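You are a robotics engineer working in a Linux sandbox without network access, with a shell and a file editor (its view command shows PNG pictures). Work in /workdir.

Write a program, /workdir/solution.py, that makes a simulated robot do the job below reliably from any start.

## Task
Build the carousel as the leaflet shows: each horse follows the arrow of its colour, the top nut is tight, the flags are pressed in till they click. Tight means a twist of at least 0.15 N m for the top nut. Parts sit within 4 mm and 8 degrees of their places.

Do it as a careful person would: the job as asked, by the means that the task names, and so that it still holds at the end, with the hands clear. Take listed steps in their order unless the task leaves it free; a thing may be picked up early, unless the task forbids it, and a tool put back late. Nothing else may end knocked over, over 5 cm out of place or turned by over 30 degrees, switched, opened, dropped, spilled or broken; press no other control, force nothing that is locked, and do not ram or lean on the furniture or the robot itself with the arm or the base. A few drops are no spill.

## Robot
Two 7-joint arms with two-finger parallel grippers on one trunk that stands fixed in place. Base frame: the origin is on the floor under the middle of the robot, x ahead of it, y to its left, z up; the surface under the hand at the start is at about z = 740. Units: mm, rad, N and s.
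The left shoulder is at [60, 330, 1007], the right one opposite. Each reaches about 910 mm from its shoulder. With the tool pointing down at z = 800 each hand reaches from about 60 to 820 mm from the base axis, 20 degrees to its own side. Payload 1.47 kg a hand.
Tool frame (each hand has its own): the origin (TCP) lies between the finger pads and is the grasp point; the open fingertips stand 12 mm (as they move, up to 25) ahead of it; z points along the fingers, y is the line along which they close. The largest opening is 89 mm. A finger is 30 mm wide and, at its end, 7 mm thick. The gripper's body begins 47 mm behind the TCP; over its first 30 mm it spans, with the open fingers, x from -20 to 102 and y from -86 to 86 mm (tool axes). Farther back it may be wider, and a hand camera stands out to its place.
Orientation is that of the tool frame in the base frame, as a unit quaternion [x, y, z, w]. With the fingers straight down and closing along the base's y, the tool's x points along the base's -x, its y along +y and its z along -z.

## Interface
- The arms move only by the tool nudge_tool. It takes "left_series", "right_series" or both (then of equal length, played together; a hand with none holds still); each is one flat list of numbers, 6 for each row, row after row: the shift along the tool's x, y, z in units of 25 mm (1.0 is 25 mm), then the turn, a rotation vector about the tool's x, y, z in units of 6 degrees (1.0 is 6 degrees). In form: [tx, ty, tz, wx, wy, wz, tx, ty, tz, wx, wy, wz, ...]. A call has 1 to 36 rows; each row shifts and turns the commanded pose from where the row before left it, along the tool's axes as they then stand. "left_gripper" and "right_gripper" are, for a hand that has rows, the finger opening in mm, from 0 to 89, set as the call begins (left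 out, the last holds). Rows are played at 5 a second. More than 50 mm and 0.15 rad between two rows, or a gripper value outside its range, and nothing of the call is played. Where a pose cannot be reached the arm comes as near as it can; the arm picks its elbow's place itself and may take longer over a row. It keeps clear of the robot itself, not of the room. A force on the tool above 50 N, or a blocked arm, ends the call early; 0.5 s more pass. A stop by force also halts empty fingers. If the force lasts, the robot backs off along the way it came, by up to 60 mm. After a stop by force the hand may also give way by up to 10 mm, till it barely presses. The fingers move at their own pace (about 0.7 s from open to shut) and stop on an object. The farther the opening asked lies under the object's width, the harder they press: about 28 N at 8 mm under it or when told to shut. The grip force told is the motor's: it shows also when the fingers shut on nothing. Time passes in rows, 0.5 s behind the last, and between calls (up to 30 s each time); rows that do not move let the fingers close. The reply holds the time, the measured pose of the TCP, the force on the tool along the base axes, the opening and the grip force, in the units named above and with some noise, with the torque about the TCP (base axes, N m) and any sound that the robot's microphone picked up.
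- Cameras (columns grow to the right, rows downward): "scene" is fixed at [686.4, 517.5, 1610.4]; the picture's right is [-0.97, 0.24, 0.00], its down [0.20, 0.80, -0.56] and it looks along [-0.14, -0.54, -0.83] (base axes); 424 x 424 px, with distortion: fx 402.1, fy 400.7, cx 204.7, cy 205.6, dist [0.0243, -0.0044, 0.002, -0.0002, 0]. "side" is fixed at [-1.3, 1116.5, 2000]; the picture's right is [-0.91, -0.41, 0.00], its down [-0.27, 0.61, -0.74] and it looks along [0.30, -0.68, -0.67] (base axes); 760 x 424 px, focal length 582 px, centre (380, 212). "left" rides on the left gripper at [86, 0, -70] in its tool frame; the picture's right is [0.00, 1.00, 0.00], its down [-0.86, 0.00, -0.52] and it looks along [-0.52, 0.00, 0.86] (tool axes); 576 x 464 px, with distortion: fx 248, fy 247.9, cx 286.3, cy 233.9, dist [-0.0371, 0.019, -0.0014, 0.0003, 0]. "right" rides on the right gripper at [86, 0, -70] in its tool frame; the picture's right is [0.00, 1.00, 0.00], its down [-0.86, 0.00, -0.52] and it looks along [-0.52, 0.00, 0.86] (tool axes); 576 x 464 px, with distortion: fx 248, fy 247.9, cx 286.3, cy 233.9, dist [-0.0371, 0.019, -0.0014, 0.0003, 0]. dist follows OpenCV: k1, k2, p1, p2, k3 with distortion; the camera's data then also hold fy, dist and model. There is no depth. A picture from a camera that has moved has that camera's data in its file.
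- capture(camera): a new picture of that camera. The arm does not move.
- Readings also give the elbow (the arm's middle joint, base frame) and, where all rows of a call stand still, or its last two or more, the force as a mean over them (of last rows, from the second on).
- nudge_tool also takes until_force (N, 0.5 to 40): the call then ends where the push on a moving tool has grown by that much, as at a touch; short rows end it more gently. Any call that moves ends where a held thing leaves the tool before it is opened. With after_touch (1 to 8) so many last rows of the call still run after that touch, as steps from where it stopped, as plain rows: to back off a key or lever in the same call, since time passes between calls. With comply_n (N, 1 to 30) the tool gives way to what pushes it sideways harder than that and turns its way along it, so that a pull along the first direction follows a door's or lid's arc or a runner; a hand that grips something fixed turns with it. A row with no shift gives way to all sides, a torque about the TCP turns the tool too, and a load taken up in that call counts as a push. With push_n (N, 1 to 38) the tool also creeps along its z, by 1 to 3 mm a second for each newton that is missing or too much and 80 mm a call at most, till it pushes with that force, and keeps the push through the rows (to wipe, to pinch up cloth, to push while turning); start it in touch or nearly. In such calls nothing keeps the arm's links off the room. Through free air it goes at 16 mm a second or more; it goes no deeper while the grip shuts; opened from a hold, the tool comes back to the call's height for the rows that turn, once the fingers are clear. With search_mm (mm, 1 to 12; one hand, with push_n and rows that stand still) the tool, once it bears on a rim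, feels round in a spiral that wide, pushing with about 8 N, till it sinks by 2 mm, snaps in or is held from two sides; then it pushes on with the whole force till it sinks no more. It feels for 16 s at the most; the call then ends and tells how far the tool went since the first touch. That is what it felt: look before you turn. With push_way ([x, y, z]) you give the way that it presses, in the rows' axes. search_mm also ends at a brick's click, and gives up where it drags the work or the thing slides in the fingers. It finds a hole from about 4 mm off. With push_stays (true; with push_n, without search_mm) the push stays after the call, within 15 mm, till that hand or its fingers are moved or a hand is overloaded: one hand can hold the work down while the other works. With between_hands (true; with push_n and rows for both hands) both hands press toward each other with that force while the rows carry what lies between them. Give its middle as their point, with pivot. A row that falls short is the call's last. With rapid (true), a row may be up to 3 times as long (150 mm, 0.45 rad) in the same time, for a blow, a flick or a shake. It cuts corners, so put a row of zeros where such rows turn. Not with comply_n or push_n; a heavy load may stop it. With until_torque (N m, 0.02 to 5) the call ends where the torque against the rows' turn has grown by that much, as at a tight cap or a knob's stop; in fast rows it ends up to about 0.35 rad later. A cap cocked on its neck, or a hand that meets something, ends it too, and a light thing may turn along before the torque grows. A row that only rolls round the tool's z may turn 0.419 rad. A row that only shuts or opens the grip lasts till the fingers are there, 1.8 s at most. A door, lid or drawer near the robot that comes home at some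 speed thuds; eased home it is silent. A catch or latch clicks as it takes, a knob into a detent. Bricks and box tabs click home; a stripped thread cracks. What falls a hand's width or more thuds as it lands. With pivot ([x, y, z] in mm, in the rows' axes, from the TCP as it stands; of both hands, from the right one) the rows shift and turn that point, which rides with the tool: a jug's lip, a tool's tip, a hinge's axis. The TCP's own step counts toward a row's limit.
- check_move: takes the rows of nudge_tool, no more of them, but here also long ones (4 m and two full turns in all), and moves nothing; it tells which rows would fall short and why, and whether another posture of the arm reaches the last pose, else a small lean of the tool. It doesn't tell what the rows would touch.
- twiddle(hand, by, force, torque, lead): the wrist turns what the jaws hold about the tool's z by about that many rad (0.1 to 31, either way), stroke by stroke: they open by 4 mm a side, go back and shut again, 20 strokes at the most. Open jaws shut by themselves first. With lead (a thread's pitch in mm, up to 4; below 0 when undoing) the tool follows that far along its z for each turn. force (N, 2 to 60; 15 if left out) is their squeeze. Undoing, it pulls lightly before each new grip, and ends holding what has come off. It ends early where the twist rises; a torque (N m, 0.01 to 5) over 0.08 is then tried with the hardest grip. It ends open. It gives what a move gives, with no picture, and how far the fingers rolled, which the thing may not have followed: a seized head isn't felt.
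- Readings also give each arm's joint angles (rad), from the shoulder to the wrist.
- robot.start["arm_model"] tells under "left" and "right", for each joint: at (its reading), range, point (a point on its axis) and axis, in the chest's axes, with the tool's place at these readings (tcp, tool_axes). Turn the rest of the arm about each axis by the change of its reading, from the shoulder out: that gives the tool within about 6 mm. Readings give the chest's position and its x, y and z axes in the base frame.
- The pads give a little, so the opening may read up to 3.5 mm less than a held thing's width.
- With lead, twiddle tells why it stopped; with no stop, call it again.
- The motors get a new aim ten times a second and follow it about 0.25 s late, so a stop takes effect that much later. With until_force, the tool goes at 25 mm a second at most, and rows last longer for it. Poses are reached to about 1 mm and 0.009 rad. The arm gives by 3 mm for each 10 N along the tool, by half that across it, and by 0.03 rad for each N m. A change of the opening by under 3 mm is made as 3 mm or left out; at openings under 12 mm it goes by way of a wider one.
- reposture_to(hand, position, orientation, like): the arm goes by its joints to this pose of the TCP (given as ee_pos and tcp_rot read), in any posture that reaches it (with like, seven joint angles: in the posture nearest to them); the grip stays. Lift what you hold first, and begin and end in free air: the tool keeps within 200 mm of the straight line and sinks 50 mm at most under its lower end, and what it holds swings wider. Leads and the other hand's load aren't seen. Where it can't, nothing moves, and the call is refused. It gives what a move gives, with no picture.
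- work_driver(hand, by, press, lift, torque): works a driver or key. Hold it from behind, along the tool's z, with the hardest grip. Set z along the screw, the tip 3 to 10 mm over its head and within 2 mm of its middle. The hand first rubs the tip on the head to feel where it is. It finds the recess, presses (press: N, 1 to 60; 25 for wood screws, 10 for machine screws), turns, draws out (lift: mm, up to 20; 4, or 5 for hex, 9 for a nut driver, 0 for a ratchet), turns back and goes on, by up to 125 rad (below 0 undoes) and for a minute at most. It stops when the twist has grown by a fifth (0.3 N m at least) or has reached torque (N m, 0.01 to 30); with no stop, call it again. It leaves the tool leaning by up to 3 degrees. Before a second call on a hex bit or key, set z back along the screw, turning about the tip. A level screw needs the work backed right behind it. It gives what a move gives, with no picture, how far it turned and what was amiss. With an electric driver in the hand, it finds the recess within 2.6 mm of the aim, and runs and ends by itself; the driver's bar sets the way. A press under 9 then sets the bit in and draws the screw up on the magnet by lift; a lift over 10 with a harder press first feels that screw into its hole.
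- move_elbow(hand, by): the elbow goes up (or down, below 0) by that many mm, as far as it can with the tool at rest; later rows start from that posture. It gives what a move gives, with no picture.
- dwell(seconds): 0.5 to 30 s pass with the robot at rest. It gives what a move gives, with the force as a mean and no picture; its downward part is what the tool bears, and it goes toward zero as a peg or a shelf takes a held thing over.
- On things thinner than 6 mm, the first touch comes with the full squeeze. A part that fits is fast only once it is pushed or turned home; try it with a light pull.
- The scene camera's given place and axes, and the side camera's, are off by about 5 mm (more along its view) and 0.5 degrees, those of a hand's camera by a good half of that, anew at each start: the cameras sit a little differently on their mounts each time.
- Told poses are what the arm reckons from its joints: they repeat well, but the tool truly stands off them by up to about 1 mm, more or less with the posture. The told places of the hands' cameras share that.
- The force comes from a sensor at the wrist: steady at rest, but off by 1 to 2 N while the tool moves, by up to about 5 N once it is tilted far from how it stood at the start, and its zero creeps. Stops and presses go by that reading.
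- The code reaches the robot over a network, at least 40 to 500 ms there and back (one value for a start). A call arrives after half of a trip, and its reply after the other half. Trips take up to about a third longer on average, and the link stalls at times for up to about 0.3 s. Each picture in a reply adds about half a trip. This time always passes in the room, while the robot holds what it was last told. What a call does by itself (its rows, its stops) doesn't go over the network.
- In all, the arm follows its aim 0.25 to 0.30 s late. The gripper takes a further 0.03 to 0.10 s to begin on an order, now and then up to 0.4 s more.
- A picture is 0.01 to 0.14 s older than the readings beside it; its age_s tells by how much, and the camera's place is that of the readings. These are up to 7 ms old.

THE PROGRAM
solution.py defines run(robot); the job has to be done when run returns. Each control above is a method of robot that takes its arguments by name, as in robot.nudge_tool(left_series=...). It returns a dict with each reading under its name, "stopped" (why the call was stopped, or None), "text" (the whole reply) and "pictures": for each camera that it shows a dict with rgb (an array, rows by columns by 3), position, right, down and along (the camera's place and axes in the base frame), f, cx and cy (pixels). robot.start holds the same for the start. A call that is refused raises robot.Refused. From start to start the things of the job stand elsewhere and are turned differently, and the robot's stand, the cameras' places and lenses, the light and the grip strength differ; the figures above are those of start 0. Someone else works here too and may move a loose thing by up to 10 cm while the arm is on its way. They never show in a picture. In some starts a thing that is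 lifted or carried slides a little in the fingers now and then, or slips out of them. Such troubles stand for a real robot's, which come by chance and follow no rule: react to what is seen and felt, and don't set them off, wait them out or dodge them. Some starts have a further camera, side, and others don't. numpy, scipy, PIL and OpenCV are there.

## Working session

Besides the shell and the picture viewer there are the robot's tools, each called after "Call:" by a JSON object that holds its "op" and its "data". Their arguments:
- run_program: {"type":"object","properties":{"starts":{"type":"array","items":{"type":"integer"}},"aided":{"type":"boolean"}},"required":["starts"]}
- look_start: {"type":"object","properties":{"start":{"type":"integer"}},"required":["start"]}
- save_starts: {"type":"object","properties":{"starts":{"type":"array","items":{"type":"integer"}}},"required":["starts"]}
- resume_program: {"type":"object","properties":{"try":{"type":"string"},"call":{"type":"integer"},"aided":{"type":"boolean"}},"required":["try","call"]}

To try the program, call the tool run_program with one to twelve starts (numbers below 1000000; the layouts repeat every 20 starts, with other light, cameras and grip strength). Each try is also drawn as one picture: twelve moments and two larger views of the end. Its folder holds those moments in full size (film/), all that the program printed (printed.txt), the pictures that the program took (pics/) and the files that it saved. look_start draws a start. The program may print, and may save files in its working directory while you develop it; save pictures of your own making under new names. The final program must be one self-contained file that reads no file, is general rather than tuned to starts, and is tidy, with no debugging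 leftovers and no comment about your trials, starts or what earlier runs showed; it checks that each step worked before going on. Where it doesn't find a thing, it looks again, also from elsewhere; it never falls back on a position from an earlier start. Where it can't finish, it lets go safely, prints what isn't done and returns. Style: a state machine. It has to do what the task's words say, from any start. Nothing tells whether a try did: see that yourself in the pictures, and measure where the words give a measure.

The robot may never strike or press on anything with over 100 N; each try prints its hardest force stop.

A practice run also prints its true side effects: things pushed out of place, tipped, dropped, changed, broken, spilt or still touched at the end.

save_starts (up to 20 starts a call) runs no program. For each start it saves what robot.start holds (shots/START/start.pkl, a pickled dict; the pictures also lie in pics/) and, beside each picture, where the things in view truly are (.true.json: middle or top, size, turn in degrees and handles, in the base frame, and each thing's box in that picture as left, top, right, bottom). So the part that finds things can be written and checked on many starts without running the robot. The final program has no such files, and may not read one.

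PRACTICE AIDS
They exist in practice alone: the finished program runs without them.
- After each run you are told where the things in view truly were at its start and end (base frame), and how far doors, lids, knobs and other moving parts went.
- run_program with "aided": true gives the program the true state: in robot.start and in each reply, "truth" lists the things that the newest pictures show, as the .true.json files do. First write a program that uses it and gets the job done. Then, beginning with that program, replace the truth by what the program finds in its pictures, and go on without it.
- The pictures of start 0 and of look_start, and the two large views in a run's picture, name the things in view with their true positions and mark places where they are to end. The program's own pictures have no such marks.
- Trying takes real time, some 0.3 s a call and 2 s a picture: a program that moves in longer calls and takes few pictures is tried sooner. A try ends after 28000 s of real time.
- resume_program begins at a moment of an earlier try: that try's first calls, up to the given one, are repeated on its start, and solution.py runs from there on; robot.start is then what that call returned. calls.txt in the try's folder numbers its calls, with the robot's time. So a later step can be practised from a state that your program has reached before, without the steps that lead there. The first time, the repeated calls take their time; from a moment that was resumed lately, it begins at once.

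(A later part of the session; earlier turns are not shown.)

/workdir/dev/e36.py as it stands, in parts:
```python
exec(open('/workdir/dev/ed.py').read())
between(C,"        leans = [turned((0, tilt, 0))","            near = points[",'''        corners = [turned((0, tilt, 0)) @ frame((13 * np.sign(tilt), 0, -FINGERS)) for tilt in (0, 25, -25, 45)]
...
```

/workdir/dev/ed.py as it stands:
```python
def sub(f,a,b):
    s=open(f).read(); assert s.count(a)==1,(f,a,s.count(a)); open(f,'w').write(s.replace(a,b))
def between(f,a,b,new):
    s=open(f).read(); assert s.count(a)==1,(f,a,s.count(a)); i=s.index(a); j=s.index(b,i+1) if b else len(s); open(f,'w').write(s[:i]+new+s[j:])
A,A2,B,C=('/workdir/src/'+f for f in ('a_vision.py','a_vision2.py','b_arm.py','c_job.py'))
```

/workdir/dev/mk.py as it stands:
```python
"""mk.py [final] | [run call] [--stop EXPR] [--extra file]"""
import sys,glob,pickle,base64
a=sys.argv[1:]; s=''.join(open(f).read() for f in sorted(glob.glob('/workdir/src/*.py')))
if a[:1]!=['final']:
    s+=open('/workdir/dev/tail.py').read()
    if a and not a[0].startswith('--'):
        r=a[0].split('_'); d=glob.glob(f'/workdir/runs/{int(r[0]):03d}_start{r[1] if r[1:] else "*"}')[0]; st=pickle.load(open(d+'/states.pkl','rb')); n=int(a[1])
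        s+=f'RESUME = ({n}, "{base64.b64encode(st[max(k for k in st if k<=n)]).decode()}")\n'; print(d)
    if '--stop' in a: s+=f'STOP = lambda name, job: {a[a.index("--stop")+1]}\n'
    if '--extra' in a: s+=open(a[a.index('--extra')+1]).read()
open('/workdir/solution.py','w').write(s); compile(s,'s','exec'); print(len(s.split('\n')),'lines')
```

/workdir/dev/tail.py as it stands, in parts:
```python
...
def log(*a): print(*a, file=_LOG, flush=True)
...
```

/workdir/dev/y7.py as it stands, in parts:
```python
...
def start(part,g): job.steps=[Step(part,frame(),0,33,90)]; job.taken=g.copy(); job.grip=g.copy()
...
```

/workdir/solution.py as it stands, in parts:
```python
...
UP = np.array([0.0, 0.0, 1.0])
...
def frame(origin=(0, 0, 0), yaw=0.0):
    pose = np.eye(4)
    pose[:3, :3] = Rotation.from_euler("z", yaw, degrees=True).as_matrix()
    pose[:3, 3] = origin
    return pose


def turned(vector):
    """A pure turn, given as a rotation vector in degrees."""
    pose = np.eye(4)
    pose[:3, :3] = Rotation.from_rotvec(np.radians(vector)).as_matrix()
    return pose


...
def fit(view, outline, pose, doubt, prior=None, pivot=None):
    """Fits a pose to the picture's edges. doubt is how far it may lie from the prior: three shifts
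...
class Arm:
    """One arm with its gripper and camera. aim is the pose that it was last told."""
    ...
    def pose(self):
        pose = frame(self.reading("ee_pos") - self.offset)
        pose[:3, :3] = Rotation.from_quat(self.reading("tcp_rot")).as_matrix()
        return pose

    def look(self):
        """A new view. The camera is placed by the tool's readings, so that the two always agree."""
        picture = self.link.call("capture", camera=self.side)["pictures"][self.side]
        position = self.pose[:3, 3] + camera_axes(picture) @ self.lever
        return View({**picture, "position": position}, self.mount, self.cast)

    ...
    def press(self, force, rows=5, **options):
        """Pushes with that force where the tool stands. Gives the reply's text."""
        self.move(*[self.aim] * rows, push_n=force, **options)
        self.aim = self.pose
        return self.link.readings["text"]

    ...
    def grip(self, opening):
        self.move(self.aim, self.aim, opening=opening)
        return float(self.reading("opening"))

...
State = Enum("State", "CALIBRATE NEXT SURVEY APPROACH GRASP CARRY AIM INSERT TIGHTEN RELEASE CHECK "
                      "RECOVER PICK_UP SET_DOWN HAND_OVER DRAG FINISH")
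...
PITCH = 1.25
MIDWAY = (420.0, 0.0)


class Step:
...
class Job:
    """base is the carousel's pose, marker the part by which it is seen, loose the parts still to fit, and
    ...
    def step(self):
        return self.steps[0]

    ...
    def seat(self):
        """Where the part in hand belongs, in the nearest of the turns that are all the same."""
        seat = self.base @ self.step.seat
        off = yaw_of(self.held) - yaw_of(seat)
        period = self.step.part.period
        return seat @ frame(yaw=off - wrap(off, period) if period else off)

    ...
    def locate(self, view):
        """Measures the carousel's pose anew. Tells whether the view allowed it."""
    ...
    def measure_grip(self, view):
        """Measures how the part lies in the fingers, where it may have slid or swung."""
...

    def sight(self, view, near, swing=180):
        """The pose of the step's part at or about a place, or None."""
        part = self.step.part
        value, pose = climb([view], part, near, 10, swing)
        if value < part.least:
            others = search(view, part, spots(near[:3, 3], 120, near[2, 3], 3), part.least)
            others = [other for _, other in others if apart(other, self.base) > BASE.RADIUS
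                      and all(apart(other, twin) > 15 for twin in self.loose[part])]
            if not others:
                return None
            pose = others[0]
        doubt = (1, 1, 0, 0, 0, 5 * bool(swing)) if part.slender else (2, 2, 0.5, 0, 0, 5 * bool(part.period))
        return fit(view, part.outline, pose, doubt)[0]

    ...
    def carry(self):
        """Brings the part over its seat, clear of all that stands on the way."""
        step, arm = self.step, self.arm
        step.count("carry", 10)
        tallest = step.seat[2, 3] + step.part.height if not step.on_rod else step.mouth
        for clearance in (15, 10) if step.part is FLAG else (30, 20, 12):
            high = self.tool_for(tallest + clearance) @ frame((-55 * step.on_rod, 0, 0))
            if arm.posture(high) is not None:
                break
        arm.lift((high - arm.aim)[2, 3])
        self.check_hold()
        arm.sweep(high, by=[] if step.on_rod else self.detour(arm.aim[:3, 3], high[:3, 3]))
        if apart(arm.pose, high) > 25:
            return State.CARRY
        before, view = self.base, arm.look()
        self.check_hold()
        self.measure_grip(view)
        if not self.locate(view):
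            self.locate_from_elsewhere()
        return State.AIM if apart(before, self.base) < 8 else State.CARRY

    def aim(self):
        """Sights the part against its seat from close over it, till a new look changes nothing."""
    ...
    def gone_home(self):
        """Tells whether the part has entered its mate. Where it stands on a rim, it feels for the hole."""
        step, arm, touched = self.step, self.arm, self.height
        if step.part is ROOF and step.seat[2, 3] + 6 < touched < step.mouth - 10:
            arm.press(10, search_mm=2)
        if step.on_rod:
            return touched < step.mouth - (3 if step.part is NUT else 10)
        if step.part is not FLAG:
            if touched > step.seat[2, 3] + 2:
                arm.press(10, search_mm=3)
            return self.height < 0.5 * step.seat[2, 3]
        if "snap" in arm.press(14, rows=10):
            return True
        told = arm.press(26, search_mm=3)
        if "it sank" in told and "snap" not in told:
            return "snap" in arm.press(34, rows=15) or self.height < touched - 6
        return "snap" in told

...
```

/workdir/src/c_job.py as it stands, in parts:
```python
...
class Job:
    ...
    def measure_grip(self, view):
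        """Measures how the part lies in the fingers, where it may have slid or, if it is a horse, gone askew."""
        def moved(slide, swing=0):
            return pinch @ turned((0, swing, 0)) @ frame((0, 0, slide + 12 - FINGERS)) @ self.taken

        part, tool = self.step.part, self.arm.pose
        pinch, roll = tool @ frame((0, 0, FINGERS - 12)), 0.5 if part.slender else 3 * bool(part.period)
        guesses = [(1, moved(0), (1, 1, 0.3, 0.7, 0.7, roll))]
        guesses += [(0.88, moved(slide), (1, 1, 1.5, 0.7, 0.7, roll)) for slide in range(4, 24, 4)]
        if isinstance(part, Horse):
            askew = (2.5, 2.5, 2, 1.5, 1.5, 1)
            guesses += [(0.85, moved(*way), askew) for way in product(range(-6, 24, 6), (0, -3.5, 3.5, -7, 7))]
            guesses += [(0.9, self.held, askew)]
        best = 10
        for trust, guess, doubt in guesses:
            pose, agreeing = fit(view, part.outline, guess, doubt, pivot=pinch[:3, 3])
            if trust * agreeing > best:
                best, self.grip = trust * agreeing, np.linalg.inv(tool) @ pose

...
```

```bash
cd /workdir; python3 - <<'E'
exec(open('/workdir/dev/ed.py').read())
sub(C,'''MIDWAY = (420.0, 0.0)
''','''MIDWAY = (420.0, 0.0)
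ASKEW = (2.5, 2.5, 2, 1.5, 1.5, 1)
''')
sub(C,'''            askew = (2.5, 2.5, 2, 1.5, 1.5, 1)
            guesses += [(0.85, moved(*way), askew) for way in product(range(-6, 24, 6), (0, -3.5, 3.5, -7, 7))]
            guesses += [(0.9, self.held, askew)]
''','''            guesses += [(0.85, moved(*way), ASKEW) for way in product(range(-6, 24, 6), (0, -3.5, 3.5, -7, 7))]
            guesses += [(0.9, self.held, ASKEW)]
''')
sub(C,'''    def sight(self, view, near, swing=180):''','''    def held_backward(self, view):
        """Tells whether the part in hand is a horse that looks the other way than it was thought to."""
        part = self.step.part
        if not isinstance(part, Horse):
            return False
        forward, backward = (fit(view, part.outline, self.held @ frame(yaw=turn), ASKEW)[1] for turn in (0, 180))
        return backward > forward + 4

    def sight(self, view, near, swing=180):''')
sub(C,'''        self.measure_grip(view)
        if not self.locate(view):
''','''        self.measure_grip(view)
        if self.held_backward(view):
            self.grip, self.rights = self.grip @ frame(yaw=180), False
            return State.SET_DOWN
        if not self.locate(view):
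''')
sub(C,'''                arm.press(10, search_mm=3)
            return self.height < 0.5 * step.seat[2, 3]
''','''                arm.press(10, search_mm=3)
            self.measure_grip(arm.look())
            return self.height < 0.5 * step.seat[2, 3]
''')
E
cat > dev/x11.py <<'E'
exec_src = None
import random
def inject(job, wanted, seed=0):
    rng = random.Random(seed + int(abs(job.link.robot.start["left_ee_pos"][0]) * 10))
    carry, move = Job.carry, Arm.move
    def carry2(self):
        if self.step.tries["dropped"] or not wanted(self): return carry(self)
        self.step.tries["dropped"] = 1
        def move2(arm, *poses, **k):
            if len(poses) < 3: return move(arm, *poses, **k)
            Arm.move = move
            i = rng.randrange(1, len(poses) - 1)
            move(arm, *poses[:i], **k); log("   INJECT at", arm.pose[:3, 3])
            move(arm, *poses[i:i + 3], opening=self.step.part.width + 6, **k)
            arm.grip(0); raise Slipped
        Arm.move = move2
        try: return carry(self)
        finally: Arm.move = move
    Job.carry = carry2
    return rng
def PATCH(job):
    kind = int(abs(job.link.robot.start["left_ee_pos"][0]) * 10) % 3
    rng = inject(job, lambda j: kind != 0 and len(j.steps) == 14)
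    log("KIND", kind)
    grasp, hand_over = Job.grasp, Job.hand_over
    def grasp2(self):
        if kind == 0 and len(self.steps) == 14 and not self.step.tries["flipped"]:
            self.step.tries["flipped"] = 1; self.found = self.found @ frame(yaw=180); log("   FLIP")
        return grasp(self)
    def hand_over2(self):
        if isinstance(self.step.part, Horse) and self.grip[2, 3] > 0 or True:
            a = rng.choice((-6, -4, 4, 6)); log("   ASKEW", a)
            self.grip = self.grip @ frame(35 * UP) @ turned((a, 0, 0)) @ frame(-35 * UP)
        return hand_over(self)
    Job.grasp, Job.hand_over = grasp2, hand_over2
E
python3 dev/mk.py --stop 'name=="NEXT" and len(job.steps)<=12 or job.link.readings["time_s"]>560' --extra dev/x11.py; python3 -m pyflakes solution.py | head
```

```text
2101 lines
python3.13: No module named pyflakes
```

Call:
{"op": "run_program", "data": {"starts": [120,121,122,123,124,125,126,127,128,129,130,131], "aided": true}}

```text
start 120: the program ran to its end; ended at 364 s after 146 calls; force stops 0; side effects: none; picture: runs/037_start120/film.png
truly, at the start (base frame, mm): striped column middle [578.0, -305.0, 793.0], turned -90.0 degrees; pink horse middle [483.0, 335.0, 800.0], turned -90.0 degrees; white horse middle [568.0, 255.0, 800.0], turned -90.0 degrees; teal horse middle [483.0, 255.0, 800.0], turned -90.0 degrees; pink horse middle [483.0, 175.0, 800.0], turned -90.0 degrees; white horse middle [568.0, 335.0, 800.0], turned -90.0 degrees; teal horse middle [568.0, 175.0, 800.0], turned -90.0 degrees; canopy disc middle [663.0, -185.0, 772.0], turned -90.0 degrees; striped roof middle [503.0, -165.0, 770.0], turned -90.0 degrees; top nut middle [488.0, -290.0, 766.0], turned 90.0 degrees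; flag peg middle [658.0, 343.0, 774.0], turned -90.0 degrees; flag peg middle [658.0, 301.0, 774.0], turned -90.0 degrees; flag peg middle [658.0, 259.0, 774.0], turned -90.0 degrees; flag peg middle [658.0, 217.0, 774.0], turned -90.0 degrees; flag peg middle [658.0, 175.0, 774.0], turned -90.0 degrees; flag peg middle [658.0, 133.0, 774.0], turned -90.0 degrees
truly, at the end (base frame, mm): striped column middle [598.0, 21.0, 812.0], turned -91.0 degrees; pink horse middle [483.0, 335.0, 800.0], turned -90.0 degrees; white horse middle [572.0, -26.0, 804.0], turned -30.0 degrees; teal horse middle [483.0, 255.0, 800.0], turned -90.0 degrees; pink horse middle [652.0, 19.0, 804.0], turned 90.0 degrees; white horse middle [568.0, 335.0, 800.0], turned -90.0 degrees; teal horse middle [625.0, -26.0, 804.0], turned 30.0 degrees; canopy disc middle [663.0, -185.0, 772.0], turned -90.0 degrees; striped roof middle [503.0, -165.0, 770.0], turned -90.0 degrees; top nut middle [488.0, -290.0, 766.0], turned 90.0 degrees; flag peg middle [658.0, 343.0, 774.0], turned -90.0 degrees; flag peg middle [658.0, 301.0, 774.0], turned -90.0 degrees; flag peg middle [658.0, 259.0, 774.0], turned -90.0 degrees; flag peg middle [658.0, 217.0, 774.0], turned -90.0 degrees; flag peg middle [658.0, 175.0, 774.0], turned -90.0 degrees; flag peg middle [658.0, 133.0, 774.0], turned -90.0 degrees
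dev stop
calls 146 real 1024 sim 364.0

start 121: the program ran to its end; ended at 444 s after 161 calls; force stops 0; side effects: none; picture: runs/037_start121/film.png
truly, at the start (base frame, mm): striped column middle [578.0, -305.0, 793.0], turned -90.0 degrees; pink horse middle [483.0, 335.0, 800.0], turned -90.0 degrees; white horse middle [568.0, 255.0, 800.0], turned -90.0 degrees; teal horse middle [483.0, 255.0, 800.0], turned -90.0 degrees; pink horse middle [483.0, 175.0, 800.0], turned -90.0 degrees; white horse middle [568.0, 335.0, 800.0], turned -90.0 degrees; teal horse middle [568.0, 175.0, 800.0], turned -90.0 degrees; canopy disc middle [663.0, -185.0, 772.0], turned -90.0 degrees; striped roof middle [503.0, -165.0, 770.0], turned -90.0 degrees; top nut middle [488.0, -290.0, 766.0], turned 90.0 degrees; flag peg middle [658.0, 343.0, 774.0], turned -90.0 degrees; flag peg middle [658.0, 301.0, 774.0], turned -90.0 degrees; flag peg middle [658.0, 259.0, 774.0], turned -90.0 degrees; flag peg middle [658.0, 217.0, 774.0], turned -90.0 degrees; flag peg middle [658.0, 175.0, 774.0], turned -90.0 degrees; flag peg middle [658.0, 133.0, 774.0], turned -90.0 degrees
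truly, at the end (base frame, mm): striped column middle [598.0, 21.0, 812.0], turned -88.0 degrees; pink horse middle [483.0, 335.0, 800.0], turned -90.0 degrees; white horse middle [572.0, -26.0, 804.0], turned -30.0 degrees; teal horse middle [483.0, 255.0, 800.0], turned -90.0 degrees; pink horse middle [652.0, 20.0, 804.0], turned 90.0 degrees; white horse middle [568.0, 335.0, 800.0], turned -90.0 degrees; teal horse middle [625.0, -26.0, 804.0], turned 31.0 degrees; canopy disc middle [663.0, -185.0, 772.0], turned -90.0 degrees; striped roof middle [503.0, -165.0, 770.0], turned -90.0 degrees; top nut middle [488.0, -290.0, 766.0], turned 90.0 degrees; flag peg middle [658.0, 343.0, 774.0], turned -90.0 degrees; flag peg middle [658.0, 301.0, 774.0], turned -90.0 degrees; flag peg middle [658.0, 259.0, 774.0], turned -90.0 degrees; flag peg middle [658.0, 217.0, 774.0], turned -90.0 degrees; flag peg middle [658.0, 175.0, 774.0], turned -90.0 degrees; flag peg middle [658.0, 133.0, 774.0], turned -90.0 degrees
dev stop
calls 161 real 1163 sim 443.6

start 122: the program ran to its end; ended at 398 s after 146 calls; force stops 0; side effects: none; picture: runs/037_start122/film.png
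truly, at the start (base frame, mm): striped column middle [578.0, -305.0, 793.0], turned -90.0 degrees; pink horse middle [483.0, 335.0, 800.0], turned -90.0 degrees; white horse middle [568.0, 255.0, 800.0], turned -90.0 degrees; teal horse middle [483.0, 255.0, 800.0], turned -90.0 degrees; pink horse middle [483.0, 175.0, 800.0], turned -90.0 degrees; white horse middle [568.0, 335.0, 800.0], turned -90.0 degrees; teal horse middle [568.0, 175.0, 800.0], turned -90.0 degrees; canopy disc middle [663.0, -185.0, 772.0], turned -90.0 degrees; striped roof middle [503.0, -165.0, 770.0], turned -90.0 degrees; top nut middle [488.0, -290.0, 766.0], turned 90.0 degrees; flag peg middle [658.0, 343.0, 774.0], turned -90.0 degrees; flag peg middle [658.0, 301.0, 774.0], turned -90.0 degrees; flag peg middle [658.0, 259.0, 774.0], turned -90.0 degrees; flag peg middle [658.0, 217.0, 774.0], turned -90.0 degrees; flag peg middle [658.0, 175.0, 774.0], turned -90.0 degrees; flag peg middle [658.0, 133.0, 774.0], turned -90.0 degrees
truly, at the end (base frame, mm): striped column middle [599.0, 21.0, 812.0], turned -90.0 degrees; pink horse middle [483.0, 335.0, 800.0], turned -90.0 degrees; white horse middle [572.0, -26.0, 804.0], turned -30.0 degrees; teal horse middle [483.0, 255.0, 800.0], turned -90.0 degrees; pink horse middle [652.0, 20.0, 804.0], turned 90.0 degrees; white horse middle [568.0, 335.0, 800.0], turned -90.0 degrees; teal horse middle [626.0, -26.0, 804.0], turned 30.0 degrees; canopy disc middle [663.0, -185.0, 772.0], turned -90.0 degrees; striped roof middle [503.0, -165.0, 770.0], turned -90.0 degrees; top nut middle [488.0, -290.0, 766.0], turned 90.0 degrees; flag peg middle [658.0, 343.0, 774.0], turned -90.0 degrees; flag peg middle [658.0, 301.0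, 774.0], turned -90.0 degrees; flag peg middle [658.0, 259.0, 774.0], turned -90.0 degrees; flag peg middle [658.0, 217.0, 774.0], turned -90.0 degrees; flag peg middle [658.0, 175.0, 774.0], turned -90.0 degrees; flag peg middle [658.0, 133.0, 774.0], turned -90.0 degrees
dev stop
calls 146 real 1077 sim 397.5

start 123: the program ran to its end; ended at 568 s after 179 calls; force stops 0; side effects: none; picture: runs/037_start123/film.png
truly, at the start (base frame, mm): striped column middle [578.0, -305.0, 793.0], turned -90.0 degrees; pink horse middle [483.0, 335.0, 800.0], turned -90.0 degrees; white horse middle [568.0, 255.0, 800.0], turned -90.0 degrees; teal horse middle [483.0, 255.0, 800.0], turned -90.0 degrees; pink horse middle [483.0, 175.0, 800.0], turned -90.0 degrees; white horse middle [568.0, 335.0, 800.0], turned -90.0 degrees; teal horse middle [568.0, 175.0, 800.0], turned -90.0 degrees; canopy disc middle [663.0, -185.0, 772.0], turned -90.0 degrees; striped roof middle [503.0, -165.0, 770.0], turned -90.0 degrees; top nut middle [488.0, -290.0, 766.0], turned 90.0 degrees; flag peg middle [658.0, 343.0, 774.0], turned -90.0 degrees; flag peg middle [658.0, 301.0, 774.0], turned -90.0 degrees; flag peg middle [658.0, 259.0, 774.0], turned -90.0 degrees; flag peg middle [658.0, 217.0, 774.0], turned -90.0 degrees; flag peg middle [658.0, 175.0, 774.0], turned -90.0 degrees; flag peg middle [658.0, 133.0, 774.0], turned -90.0 degrees
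truly, at the end (base frame, mm): striped column middle [597.0, 19.0, 812.0], turned -90.0 degrees; pink horse middle [483.0, 335.0, 800.0], turned -90.0 degrees; white horse middle [571.0, -27.0, 804.0], turned -30.0 degrees; teal horse middle [483.0, 255.0, 800.0], turned -90.0 degrees; pink horse middle [483.0, 175.0, 800.0], turned -90.0 degrees; white horse middle [568.0, 335.0, 800.0], turned -90.0 degrees; teal horse middle [624.0, -26.0, 804.0], turned 30.0 degrees; canopy disc middle [663.0, -185.0, 772.0], turned -90.0 degrees; striped roof middle [503.0, -165.0, 770.0], turned -90.0 degrees; top nut middle [488.0, -290.0, 766.0], turned 90.0 degrees; flag peg middle [658.0, 343.0, 774.0], turned -90.0 degrees; flag peg middle [658.0, 301.0, 774.0], turned -90.0 degrees; flag peg middle [658.0, 259.0, 774.0], turned -90.0 degrees; flag peg middle [658.0, 217.0, 774.0], turned -90.0 degrees; flag peg middle [658.0, 175.0, 774.0], turned -90.0 degrees; flag peg middle [658.0, 133.0, 774.0], turned -90.0 degrees
dev stop
calls 179 real 1296 sim 567.4

start 124: the program ran to its end; ended at 525 s after 184 calls; force stops 0; side effects: none; picture: runs/037_start124/film.png
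truly, at the start (base frame, mm): striped column middle [578.0, -305.0, 793.0], turned -90.0 degrees; pink horse middle [483.0, 335.0, 800.0], turned -90.0 degrees; white horse middle [568.0, 255.0, 800.0], turned -90.0 degrees; teal horse middle [483.0, 255.0, 800.0], turned -90.0 degrees; pink horse middle [483.0, 175.0, 800.0], turned -90.0 degrees; white horse middle [568.0, 335.0, 800.0], turned -90.0 degrees; teal horse middle [568.0, 175.0, 800.0], turned -90.0 degrees; canopy disc middle [663.0, -185.0, 772.0], turned -90.0 degrees; striped roof middle [503.0, -165.0, 770.0], turned -90.0 degrees; top nut middle [488.0, -290.0, 766.0], turned 90.0 degrees; flag peg middle [658.0, 343.0, 774.0], turned -90.0 degrees; flag peg middle [658.0, 301.0, 774.0], turned -90.0 degrees; flag peg middle [658.0, 259.0, 774.0], turned -90.0 degrees; flag peg middle [658.0, 217.0, 774.0], turned -90.0 degrees; flag peg middle [658.0, 175.0, 774.0], turned -90.0 degrees; flag peg middle [658.0, 133.0, 774.0], turned -90.0 degrees
truly, at the end (base frame, mm): striped column middle [598.0, 20.0, 812.0], turned -91.0 degrees; pink horse middle [483.0, 335.0, 800.0], turned -90.0 degrees; white horse middle [572.0, -26.0, 804.0], turned -27.0 degrees; teal horse middle [483.0, 255.0, 800.0], turned -90.0 degrees; pink horse middle [651.0, 20.0, 804.0], turned 90.0 degrees; white horse middle [568.0, 335.0, 800.0], turned -90.0 degrees; teal horse middle [625.0, -26.0, 804.0], turned 29.0 degrees; canopy disc middle [663.0, -185.0, 772.0], turned -90.0 degrees; striped roof middle [503.0, -165.0, 770.0], turned -90.0 degrees; top nut middle [488.0, -290.0, 766.0], turned 90.0 degrees; flag peg middle [658.0, 343.0, 774.0], turned -90.0 degrees; flag peg middle [658.0, 301.0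, 774.0], turned -90.0 degrees; flag peg middle [658.0, 259.0, 774.0], turned -90.0 degrees; flag peg middle [658.0, 217.0, 774.0], turned -90.0 degrees; flag peg middle [658.0, 175.0, 774.0], turned -90.0 degrees; flag peg middle [658.0, 133.0, 774.0], turned -90.0 degrees
dev stop
calls 184 real 1270 sim 524.8

start 125: the program ran to its end; ended at 471 s after 162 calls; force stops 0; side effects: none; picture: runs/037_start125/film.png
truly, at the start (base frame, mm): striped column middle [578.0, -305.0, 793.0], turned -90.0 degrees; pink horse middle [483.0, 335.0, 800.0], turned -90.0 degrees; white horse middle [568.0, 255.0, 800.0], turned -90.0 degrees; teal horse middle [483.0, 255.0, 800.0], turned -90.0 degrees; pink horse middle [483.0, 175.0, 800.0], turned -90.0 degrees; white horse middle [568.0, 335.0, 800.0], turned -90.0 degrees; teal horse middle [568.0, 175.0, 800.0], turned -90.0 degrees; canopy disc middle [663.0, -185.0, 772.0], turned -90.0 degrees; striped roof middle [503.0, -165.0, 770.0], turned -90.0 degrees; top nut middle [488.0, -290.0, 766.0], turned 90.0 degrees; flag peg middle [658.0, 343.0, 774.0], turned -90.0 degrees; flag peg middle [658.0, 301.0, 774.0], turned -90.0 degrees; flag peg middle [658.0, 259.0, 774.0], turned -90.0 degrees; flag peg middle [658.0, 217.0, 774.0], turned -90.0 degrees; flag peg middle [658.0, 175.0, 774.0], turned -90.0 degrees; flag peg middle [658.0, 133.0, 774.0], turned -90.0 degrees
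truly, at the end (base frame, mm): striped column middle [600.0, 19.0, 812.0], turned -85.0 degrees; pink horse middle [483.0, 335.0, 800.0], turned -90.0 degrees; white horse middle [573.0, -26.0, 804.0], turned -30.0 degrees; teal horse middle [483.0, 255.0, 800.0], turned -90.0 degrees; pink horse middle [653.0, 20.0, 804.0], turned 90.0 degrees; white horse middle [568.0, 335.0, 800.0], turned -90.0 degrees; teal horse middle [626.0, -26.0, 804.0], turned 29.0 degrees; canopy disc middle [663.0, -185.0, 772.0], turned -90.0 degrees; striped roof middle [503.0, -165.0, 770.0], turned -90.0 degrees; top nut middle [488.0, -290.0, 766.0], turned 90.0 degrees; flag peg middle [658.0, 343.0, 774.0], turned -90.0 degrees; flag peg middle [658.0, 301.0, 774.0], turned -90.0 degrees; flag peg middle [658.0, 259.0, 774.0], turned -90.0 degrees; flag peg middle [658.0, 217.0, 774.0], turned -90.0 degrees; flag peg middle [658.0, 175.0, 774.0], turned -90.0 degrees; flag peg middle [658.0, 133.0, 774.0], turned -90.0 degrees
dev stop
calls 162 real 1235 sim 470.8

start 126: the program ran to its end; ended at 506 s after 163 calls; force stops 0; side effects: none; picture: runs/037_start126/film.png
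truly, at the start (base frame, mm): striped column middle [578.0, -305.0, 793.0], turned -90.0 degrees; pink horse middle [483.0, 335.0, 800.0], turned -90.0 degrees; white horse middle [568.0, 255.0, 800.0], turned -90.0 degrees; teal horse middle [483.0, 255.0, 800.0], turned -90.0 degrees; pink horse middle [483.0, 175.0, 800.0], turned -90.0 degrees; white horse middle [568.0, 335.0, 800.0], turned -90.0 degrees; teal horse middle [568.0, 175.0, 800.0], turned -90.0 degrees; canopy disc middle [663.0, -185.0, 772.0], turned -90.0 degrees; striped roof middle [503.0, -165.0, 770.0], turned -90.0 degrees; top nut middle [488.0, -290.0, 766.0], turned 90.0 degrees; flag peg middle [658.0, 343.0, 774.0], turned -90.0 degrees; flag peg middle [658.0, 301.0, 774.0], turned -90.0 degrees; flag peg middle [658.0, 259.0, 774.0], turned -90.0 degrees; flag peg middle [658.0, 217.0, 774.0], turned -90.0 degrees; flag peg middle [658.0, 175.0, 774.0], turned -90.0 degrees; flag peg middle [658.0, 133.0, 774.0], turned -90.0 degrees
truly, at the end (base frame, mm): striped column middle [599.0, 19.0, 812.0], turned -90.0 degrees; pink horse middle [483.0, 335.0, 800.0], turned -90.0 degrees; white horse middle [572.0, -27.0, 804.0], turned -30.0 degrees; teal horse middle [483.0, 255.0, 800.0], turned -90.0 degrees; pink horse middle [651.0, 20.0, 804.0], turned 90.0 degrees; white horse middle [568.0, 335.0, 800.0], turned -90.0 degrees; teal horse middle [625.0, -26.0, 804.0], turned 29.0 degrees; canopy disc middle [663.0, -185.0, 772.0], turned -90.0 degrees; striped roof middle [503.0, -165.0, 770.0], turned -90.0 degrees; top nut middle [488.0, -290.0, 766.0], turned 90.0 degrees; flag peg middle [658.0, 343.0, 774.0], turned -90.0 degrees; flag peg middle [658.0, 301.0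, 774.0], turned -90.0 degrees; flag peg middle [658.0, 259.0, 774.0], turned -90.0 degrees; flag peg middle [658.0, 217.0, 774.0], turned -90.0 degrees; flag peg middle [658.0, 175.0, 774.0], turned -90.0 degrees; flag peg middle [658.0, 133.0, 774.0], turned -90.0 degrees
dev stop
calls 163 real 1188 sim 505.1

start 127: the program ran to its end; ended at 389 s after 146 calls; force stops 0; side effects: none; picture: runs/037_start127/film.png
truly, at the start (base frame, mm): striped column middle [578.0, -305.0, 793.0], turned -90.0 degrees; pink horse middle [483.0, 335.0, 800.0], turned -90.0 degrees; white horse middle [568.0, 255.0, 800.0], turned -90.0 degrees; teal horse middle [483.0, 255.0, 800.0], turned -90.0 degrees; pink horse middle [483.0, 175.0, 800.0], turned -90.0 degrees; white horse middle [568.0, 335.0, 800.0], turned -90.0 degrees; teal horse middle [568.0, 175.0, 800.0], turned -90.0 degrees; canopy disc middle [663.0, -185.0, 772.0], turned -90.0 degrees; striped roof middle [503.0, -165.0, 770.0], turned -90.0 degrees; top nut middle [488.0, -290.0, 766.0], turned 90.0 degrees; flag peg middle [658.0, 343.0, 774.0], turned -90.0 degrees; flag peg middle [658.0, 301.0, 774.0], turned -90.0 degrees; flag peg middle [658.0, 259.0, 774.0], turned -90.0 degrees; flag peg middle [658.0, 217.0, 774.0], turned -90.0 degrees; flag peg middle [658.0, 175.0, 774.0], turned -90.0 degrees; flag peg middle [658.0, 133.0, 774.0], turned -90.0 degrees
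truly, at the end (base frame, mm): striped column middle [599.0, 20.0, 812.0], turned -90.0 degrees; pink horse middle [483.0, 335.0, 800.0], turned -90.0 degrees; white horse middle [572.0, -26.0, 804.0], turned -30.0 degrees; teal horse middle [483.0, 255.0, 800.0], turned -90.0 degrees; pink horse middle [651.0, 20.0, 804.0], turned 90.0 degrees; white horse middle [568.0, 335.0, 800.0], turned -90.0 degrees; teal horse middle [625.0, -26.0, 804.0], turned 30.0 degrees; canopy disc middle [663.0, -185.0, 772.0], turned -90.0 degrees; striped roof middle [503.0, -165.0, 770.0], turned -90.0 degrees; top nut middle [488.0, -290.0, 766.0], turned 90.0 degrees; flag peg middle [658.0, 343.0, 774.0], turned -90.0 degrees; flag peg middle [658.0, 301.0, 774.0], turned -90.0 degrees; flag peg middle [658.0, 259.0, 774.0], turned -90.0 degrees; flag peg middle [658.0, 217.0, 774.0], turned -90.0 degrees; flag peg middle [658.0, 175.0, 774.0], turned -90.0 degrees; flag peg middle [658.0, 133.0, 774.0], turned -90.0 degrees
dev stop
calls 146 real 1027 sim 388.1

start 128: the program ran to its end; ended at 464 s after 156 calls; force stops 0; side effects: none; picture: runs/037_start128/film.png
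truly, at the start (base frame, mm): striped column middle [578.0, -305.0, 793.0], turned -90.0 degrees; pink horse middle [483.0, 335.0, 800.0], turned -90.0 degrees; white horse middle [568.0, 255.0, 800.0], turned -90.0 degrees; teal horse middle [483.0, 255.0, 800.0], turned -90.0 degrees; pink horse middle [483.0, 175.0, 800.0], turned -90.0 degrees; white horse middle [568.0, 335.0, 800.0], turned -90.0 degrees; teal horse middle [568.0, 175.0, 800.0], turned -90.0 degrees; canopy disc middle [663.0, -185.0, 772.0], turned -90.0 degrees; striped roof middle [503.0, -165.0, 770.0], turned -90.0 degrees; top nut middle [488.0, -290.0, 766.0], turned 90.0 degrees; flag peg middle [658.0, 343.0, 774.0], turned -90.0 degrees; flag peg middle [658.0, 301.0, 774.0], turned -90.0 degrees; flag peg middle [658.0, 259.0, 774.0], turned -90.0 degrees; flag peg middle [658.0, 217.0, 774.0], turned -90.0 degrees; flag peg middle [658.0, 175.0, 774.0], turned -90.0 degrees; flag peg middle [658.0, 133.0, 774.0], turned -90.0 degrees
truly, at the end (base frame, mm): striped column middle [600.0, 20.0, 812.0], turned -89.0 degrees; pink horse middle [483.0, 335.0, 800.0], turned -90.0 degrees; white horse middle [573.0, -27.0, 804.0], turned -31.0 degrees; teal horse middle [483.0, 255.0, 800.0], turned -90.0 degrees; pink horse middle [653.0, 20.0, 804.0], turned 90.0 degrees; white horse middle [568.0, 335.0, 800.0], turned -90.0 degrees; teal horse middle [627.0, -26.0, 804.0], turned 30.0 degrees; canopy disc middle [663.0, -185.0, 772.0], turned -90.0 degrees; striped roof middle [503.0, -165.0, 770.0], turned -90.0 degrees; top nut middle [488.0, -290.0, 766.0], turned 90.0 degrees; flag peg middle [658.0, 343.0, 774.0], turned -90.0 degrees; flag peg middle [658.0, 301.0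, 774.0], turned -90.0 degrees; flag peg middle [658.0, 259.0, 774.0], turned -90.0 degrees; flag peg middle [658.0, 217.0, 774.0], turned -90.0 degrees; flag peg middle [658.0, 175.0, 774.0], turned -90.0 degrees; flag peg middle [658.0, 133.0, 774.0], turned -90.0 degrees
dev stop
calls 156 real 1157 sim 463.7

start 129: the program ran to its end; ended at 468 s after 155 calls; force stops 0; side effects: none; picture: runs/037_start129/film.png
truly, at the start (base frame, mm): striped column middle [578.0, -305.0, 793.0], turned -90.0 degrees; pink horse middle [483.0, 335.0, 800.0], turned -90.0 degrees; white horse middle [568.0, 255.0, 800.0], turned -90.0 degrees; teal horse middle [483.0, 255.0, 800.0], turned -90.0 degrees; pink horse middle [483.0, 175.0, 800.0], turned -90.0 degrees; white horse middle [568.0, 335.0, 800.0], turned -90.0 degrees; teal horse middle [568.0, 175.0, 800.0], turned -90.0 degrees; canopy disc middle [663.0, -185.0, 772.0], turned -90.0 degrees; striped roof middle [503.0, -165.0, 770.0], turned -90.0 degrees; top nut middle [488.0, -290.0, 766.0], turned 90.0 degrees; flag peg middle [658.0, 343.0, 774.0], turned -90.0 degrees; flag peg middle [658.0, 301.0, 774.0], turned -90.0 degrees; flag peg middle [658.0, 259.0, 774.0], turned -90.0 degrees; flag peg middle [658.0, 217.0, 774.0], turned -90.0 degrees; flag peg middle [658.0, 175.0, 774.0], turned -90.0 degrees; flag peg middle [658.0, 133.0, 774.0], turned -90.0 degrees
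truly, at the end (base frame, mm): striped column middle [600.0, 22.0, 812.0], turned -87.0 degrees; pink horse middle [483.0, 335.0, 800.0], turned -90.0 degrees; white horse middle [574.0, -26.0, 804.0], turned -29.0 degrees; teal horse middle [483.0, 255.0, 800.0], turned -90.0 degrees; pink horse middle [653.0, 22.0, 804.0], turned 91.0 degrees; white horse middle [568.0, 335.0, 800.0], turned -90.0 degrees; teal horse middle [627.0, -24.0, 804.0], turned 30.0 degrees; canopy disc middle [663.0, -185.0, 772.0], turned -90.0 degrees; striped roof middle [503.0, -165.0, 770.0], turned -90.0 degrees; top nut middle [488.0, -290.0, 766.0], turned 90.0 degrees; flag peg middle [658.0, 343.0, 774.0], turned -90.0 degrees; flag peg middle [658.0, 301.0, 774.0], turned -90.0 degrees; flag peg middle [658.0, 259.0, 774.0], turned -90.0 degrees; flag peg middle [658.0, 217.0, 774.0], turned -90.0 degrees; flag peg middle [658.0, 175.0, 774.0], turned -90.0 degrees; flag peg middle [658.0, 133.0, 774.0], turned -90.0 degrees
dev stop
calls 155 real 1159 sim 466.9

start 130: the program ran to its end; ended at 419 s after 150 calls; force stops 0; side effects: none; picture: runs/037_start130/film.png
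truly, at the start (base frame, mm): striped column middle [578.0, -305.0, 793.0], turned -90.0 degrees; pink horse middle [483.0, 335.0, 800.0], turned -90.0 degrees; white horse middle [568.0, 255.0, 800.0], turned -90.0 degrees; teal horse middle [483.0, 255.0, 800.0], turned -90.0 degrees; pink horse middle [483.0, 175.0, 800.0], turned -90.0 degrees; white horse middle [568.0, 335.0, 800.0], turned -90.0 degrees; teal horse middle [568.0, 175.0, 800.0], turned -90.0 degrees; canopy disc middle [663.0, -185.0, 772.0], turned -90.0 degrees; striped roof middle [503.0, -165.0, 770.0], turned -90.0 degrees; top nut middle [488.0, -290.0, 766.0], turned 90.0 degrees; flag peg middle [658.0, 343.0, 774.0], turned -90.0 degrees; flag peg middle [658.0, 301.0, 774.0], turned -90.0 degrees; flag peg middle [658.0, 259.0, 774.0], turned -90.0 degrees; flag peg middle [658.0, 217.0, 774.0], turned -90.0 degrees; flag peg middle [658.0, 175.0, 774.0], turned -90.0 degrees; flag peg middle [658.0, 133.0, 774.0], turned -90.0 degrees
truly, at the end (base frame, mm): striped column middle [599.0, 20.0, 812.0], turned -89.0 degrees; pink horse middle [483.0, 335.0, 800.0], turned -90.0 degrees; white horse middle [572.0, -26.0, 804.0], turned -30.0 degrees; teal horse middle [483.0, 255.0, 800.0], turned -90.0 degrees; pink horse middle [652.0, 20.0, 804.0], turned 90.0 degrees; white horse middle [568.0, 335.0, 800.0], turned -90.0 degrees; teal horse middle [625.0, -26.0, 804.0], turned 30.0 degrees; canopy disc middle [663.0, -185.0, 772.0], turned -90.0 degrees; striped roof middle [503.0, -165.0, 770.0], turned -90.0 degrees; top nut middle [488.0, -290.0, 766.0], turned 90.0 degrees; flag peg middle [658.0, 343.0, 774.0], turned -90.0 degrees; flag peg middle [658.0, 301.0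, 774.0], turned -90.0 degrees; flag peg middle [658.0, 259.0, 774.0], turned -90.0 degrees; flag peg middle [658.0, 217.0, 774.0], turned -90.0 degrees; flag peg middle [658.0, 175.0, 774.0], turned -90.0 degrees; flag peg middle [658.0, 133.0, 774.0], turned -90.0 degrees
dev stop
calls 150 real 1125 sim 419.2

start 131: the program ran to its end; ended at 464 s after 163 calls; force stops 0; side effects: none; picture: runs/037_start131/film.png
truly, at the start (base frame, mm): striped column middle [578.0, -305.0, 793.0], turned -90.0 degrees; pink horse middle [483.0, 335.0, 800.0], turned -90.0 degrees; white horse middle [568.0, 255.0, 800.0], turned -90.0 degrees; teal horse middle [483.0, 255.0, 800.0], turned -90.0 degrees; pink horse middle [483.0, 175.0, 800.0], turned -90.0 degrees; white horse middle [568.0, 335.0, 800.0], turned -90.0 degrees; teal horse middle [568.0, 175.0, 800.0], turned -90.0 degrees; canopy disc middle [663.0, -185.0, 772.0], turned -90.0 degrees; striped roof middle [503.0, -165.0, 770.0], turned -90.0 degrees; top nut middle [488.0, -290.0, 766.0], turned 90.0 degrees; flag peg middle [658.0, 343.0, 774.0], turned -90.0 degrees; flag peg middle [658.0, 301.0, 774.0], turned -90.0 degrees; flag peg middle [658.0, 259.0, 774.0], turned -90.0 degrees; flag peg middle [658.0, 217.0, 774.0], turned -90.0 degrees; flag peg middle [658.0, 175.0, 774.0], turned -90.0 degrees; flag peg middle [658.0, 133.0, 774.0], turned -90.0 degrees
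truly, at the end (base frame, mm): striped column middle [597.0, 20.0, 812.0], turned -90.0 degrees; pink horse middle [483.0, 335.0, 800.0], turned -90.0 degrees; white horse middle [571.0, -26.0, 804.0], turned -30.0 degrees; teal horse middle [483.0, 255.0, 800.0], turned -90.0 degrees; pink horse middle [651.0, 20.0, 804.0], turned 90.0 degrees; white horse middle [568.0, 335.0, 800.0], turned -90.0 degrees; teal horse middle [625.0, -26.0, 804.0], turned 30.0 degrees; canopy disc middle [663.0, -186.0, 772.0], turned -89.0 degrees; striped roof middle [503.0, -165.0, 770.0], turned -90.0 degrees; top nut middle [488.0, -290.0, 766.0], turned 90.0 degrees; flag peg middle [658.0, 343.0, 774.0], turned -90.0 degrees; flag peg middle [658.0, 301.0, 774.0], turned -90.0 degrees; flag peg middle [658.0, 259.0, 774.0], turned -90.0 degrees; flag peg middle [658.0, 217.0, 774.0], turned -90.0 degrees; flag peg middle [658.0, 175.0, 774.0], turned -90.0 degrees; flag peg middle [658.0, 133.0, 774.0], turned -90.0 degrees
dev stop
calls 162 real 1171 sim 463.3
```

```bash
cd /workdir && ls dev | head -80 && for d in runs/037_start*; do echo "$d: INSERT $(grep -c '== INSERT' $d/log.txt) SET_DOWN $(grep -c '== SET_DOWN' $d/log.txt) lines $(wc -l < $d/log.txt)"; done; wc -l src/*.py
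```

```text
a_vision2_v3.py
a_vision2_v4.py
a_vision2_v5.py
a_vision2_v7.py
a_vision_v2.py
a_vision_v3.py
a_vision_v4.py
a_vision_v5.py
a_vision_v7.py
b_arm_v1.py
b_arm_v2.py
b_arm_v3.py
b_arm_v4.py
b_arm_v5.py
b_arm_v7.py
c_job_v1.py
c_job_v2.py
c_job_v3.py
c_job_v4.py
c_job_v5.py
c_job_v6.py
c_job_v7.py
cal1.py
cal12.pkl
cal_r0.npy
cf.py
col1.py
crop.py
d1.py
d2.py
d3.py
e1.py
e10.py
e11.py
e2.py
e3.py
e33.py
e34.py
e35.py
e36.py
e4.py
e5.py
e6.py
e7.py
e8.py
e9.py
ed.py
f1.py
f2.py
f3.py
final_v7.py
geo.py
h1.py
hf.py
hh.py
ik_t.py
inhand.pkl
inject.py
ins.py
k1.pkl
k1.py
k2.py
k3.py
k4.py
k5.py
k6.py
ld.py
lg.py
lib0.py
lib1.py
m1.py
m2.py
m3.py
mk.py
ov.py
p0.py
p1.py
p2.py
p3.py
p4.py
runs/037_start120: INSERT 4 SET_DOWN 0 lines 299
runs/037_start121: INSERT 4 SET_DOWN 1 lines 321
runs/037_start122: INSERT 4 SET_DOWN 0 lines 302
runs/037_start123: INSERT 3 SET_DOWN 1 lines 343
runs/037_start124: INSERT 4 SET_DOWN 1 lines 347
runs/037_start125: INSERT 4 SET_DOWN 0 lines 331
runs/037_start126: INSERT 4 SET_DOWN 1 lines 326
runs/037_start127: INSERT 4 SET_DOWN 0 lines 299
runs/037_start128: INSERT 4 SET_DOWN 0 lines 310
runs/037_start129: INSERT 4 SET_DOWN 0 lines 317
runs/037_start130: INSERT 4 SET_DOWN 0 lines 304
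runs/037_start131: INSERT 4 SET_DOWN 1 lines 326
  617 src/a_vision.py
  143 src/a_vision2.py
  362 src/b_arm.py
  809 src/c_job.py
 1931 total
```

```bash
cd /workdir && cat dev/mk.py && python3 dev/mk.py final && cp solution.py dev/final_v8.py && python3 -m py_compile solution.py && wc solution.py && diff dev/final_v7.py solution.py
```

```text
"""mk.py [final] | [run call] [--stop EXPR] [--extra file]"""
import sys,glob,pickle,base64
a=sys.argv[1:]; s=''.join(open(f).read() for f in sorted(glob.glob('/workdir/src/*.py')))
if a[:1]!=['final']:
    s+=open('/workdir/dev/tail.py').read()
    if a and not a[0].startswith('--'):
        r=a[0].split('_'); d=glob.glob(f'/workdir/runs/{int(r[0]):03d}_start{r[1] if r[1:] else "*"}')[0]; st=pickle.load(open(d+'/states.pkl','rb')); n=int(a[1])
        s+=f'RESUME = ({n}, "{base64.b64encode(st[max(k for k in st if k<=n)]).decode()}")\n'; print(d)
    if '--stop' in a: s+=f'STOP = lambda name, job: {a[a.index("--stop")+1]}\n'
    if '--extra' in a: s+=open(a[a.index('--extra')+1]).read()
open('/workdir/solution.py','w').write(s); compile(s,'s','exec'); print(len(s.split('\n')),'lines')
1932 lines
 1931 11448 94963 solution.py
275c275
<     slender, swings = False, (0,)
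---
>     slender = False
421c421
<     least, swings = 0.4, (0, -3, 3, -6, 6)
---
>     least = 0.4
442,445d441
< 
<         def edge(colour, y, start, end, count):
<             return colour, line((start[0], y * near, start[1]), (end[0], y * near, end[1]), count)[::int(-near)]
< 
447,449c443,449
<         return [edge("gold", 3, (-1.5, 0), (1.5, 0), 7), edge("gold", 4.5, (-3, 45), (3, 45), 5),
<                 edge("gold", rear, (-3, 28), (-3, 3), 11), edge("gold", front, (3, 3), (3, 28), 11),
<                 edge(self.colour, -4, (-8, 52.7), (-19, 51.3), 6), edge(self.colour, -4, (22, 59), (17.5, 64), 4)]
---
>         pole = [((-1.5, 3, 0), (1.5, 3, 0), 13), ((-3, 4.5, 45), (3, 4.5, 45), 7),
>                 ((-3, rear, 28), (-3, rear, 3), 7), ((3, front, 3), (3, front, 28), 7)]
>         body = [((-8, -4, 52.7), (-19, -4, 51.3), 6), ((-22.2, 4, 50), (-23.3, 4, 42.5), 5),
>                 ((22, -4, 59), (17.5, -4, 64), 4), ((23.7, 3, 58), (23.7, -3, 58), 4),
>                 ((20.6, 3, 41), (20.6, -3, 41), 3)]
>         return [(colour, (line(*edge) * [1, near, 1])[::int(-near)])
>                 for colour, edges in (("gold", pole), (self.colour, body)) for edge in edges]
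1133a1134
> ASKEW = (2.5, 2.5, 2, 1.5, 1.5, 1)
1301c1302,1305
<         """Measures how the part lies in the fingers, where it may have slid or swung."""
---
>         """Measures how the part lies in the fingers, where it may have slid or, if it is a horse, gone askew."""
>         def moved(slide, swing=0):
>             return pinch @ turned((0, swing, 0)) @ frame((0, 0, slide + 12 - FINGERS)) @ self.taken
> 
1303c1307,1312
<         pinch = tool @ frame((0, 0, FINGERS - 12))
---
>         pinch, roll = tool @ frame((0, 0, FINGERS - 12)), 0.5 if part.slender else 3 * bool(part.period)
>         guesses = [(1, moved(0), (1, 1, 0.3, 0.7, 0.7, roll))]
>         guesses += [(0.88, moved(slide), (1, 1, 1.5, 0.7, 0.7, roll)) for slide in range(4, 24, 4)]
>         if isinstance(part, Horse):
>             guesses += [(0.85, moved(*way), ASKEW) for way in product(range(-6, 24, 6), (0, -3.5, 3.5, -7, 7))]
>             guesses += [(0.9, self.held, ASKEW)]
1305,1312c1314,1325
<         for slide in range(0, 24, 4):
<             for swing in part.swings:
<                 guess = pinch @ turned((0, swing, 0)) @ frame((0, 0, slide + 12 - FINGERS)) @ self.taken
<                 doubt = (1, 1, 1.5 if slide else 0.3, 0.7, 0.7, 0.5 if part.slender else 3 * bool(part.period))
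<                 pose, agreeing = fit(view, part.outline, guess, doubt, pivot=pinch[:3, 3])
<                 worth = agreeing * (0.88 if slide else 1) * (0.85 if swing else 1)
<                 if worth > best:
<                     best, self.grip = worth, np.linalg.inv(tool) @ pose
---
>         for trust, guess, doubt in guesses:
>             pose, agreeing = fit(view, part.outline, guess, doubt, pivot=pinch[:3, 3])
>             if trust * agreeing > best:
>                 best, self.grip = trust * agreeing, np.linalg.inv(tool) @ pose
> 
>     def held_backward(self, view):
>         """Tells whether the part in hand is a horse that looks the other way than it was thought to."""
>         part = self.step.part
>         if not isinstance(part, Horse):
>             return False
>         forward, backward = (fit(view, part.outline, self.held @ frame(yaw=turn), ASKEW)[1] for turn in (0, 180))
>         return backward > forward + 4
1668a1682,1684
>         if self.held_backward(view):
>             self.grip, self.rights = self.grip @ frame(yaw=180), False
>             return State.SET_DOWN
1717a1734
>             self.measure_grip(arm.look())
```

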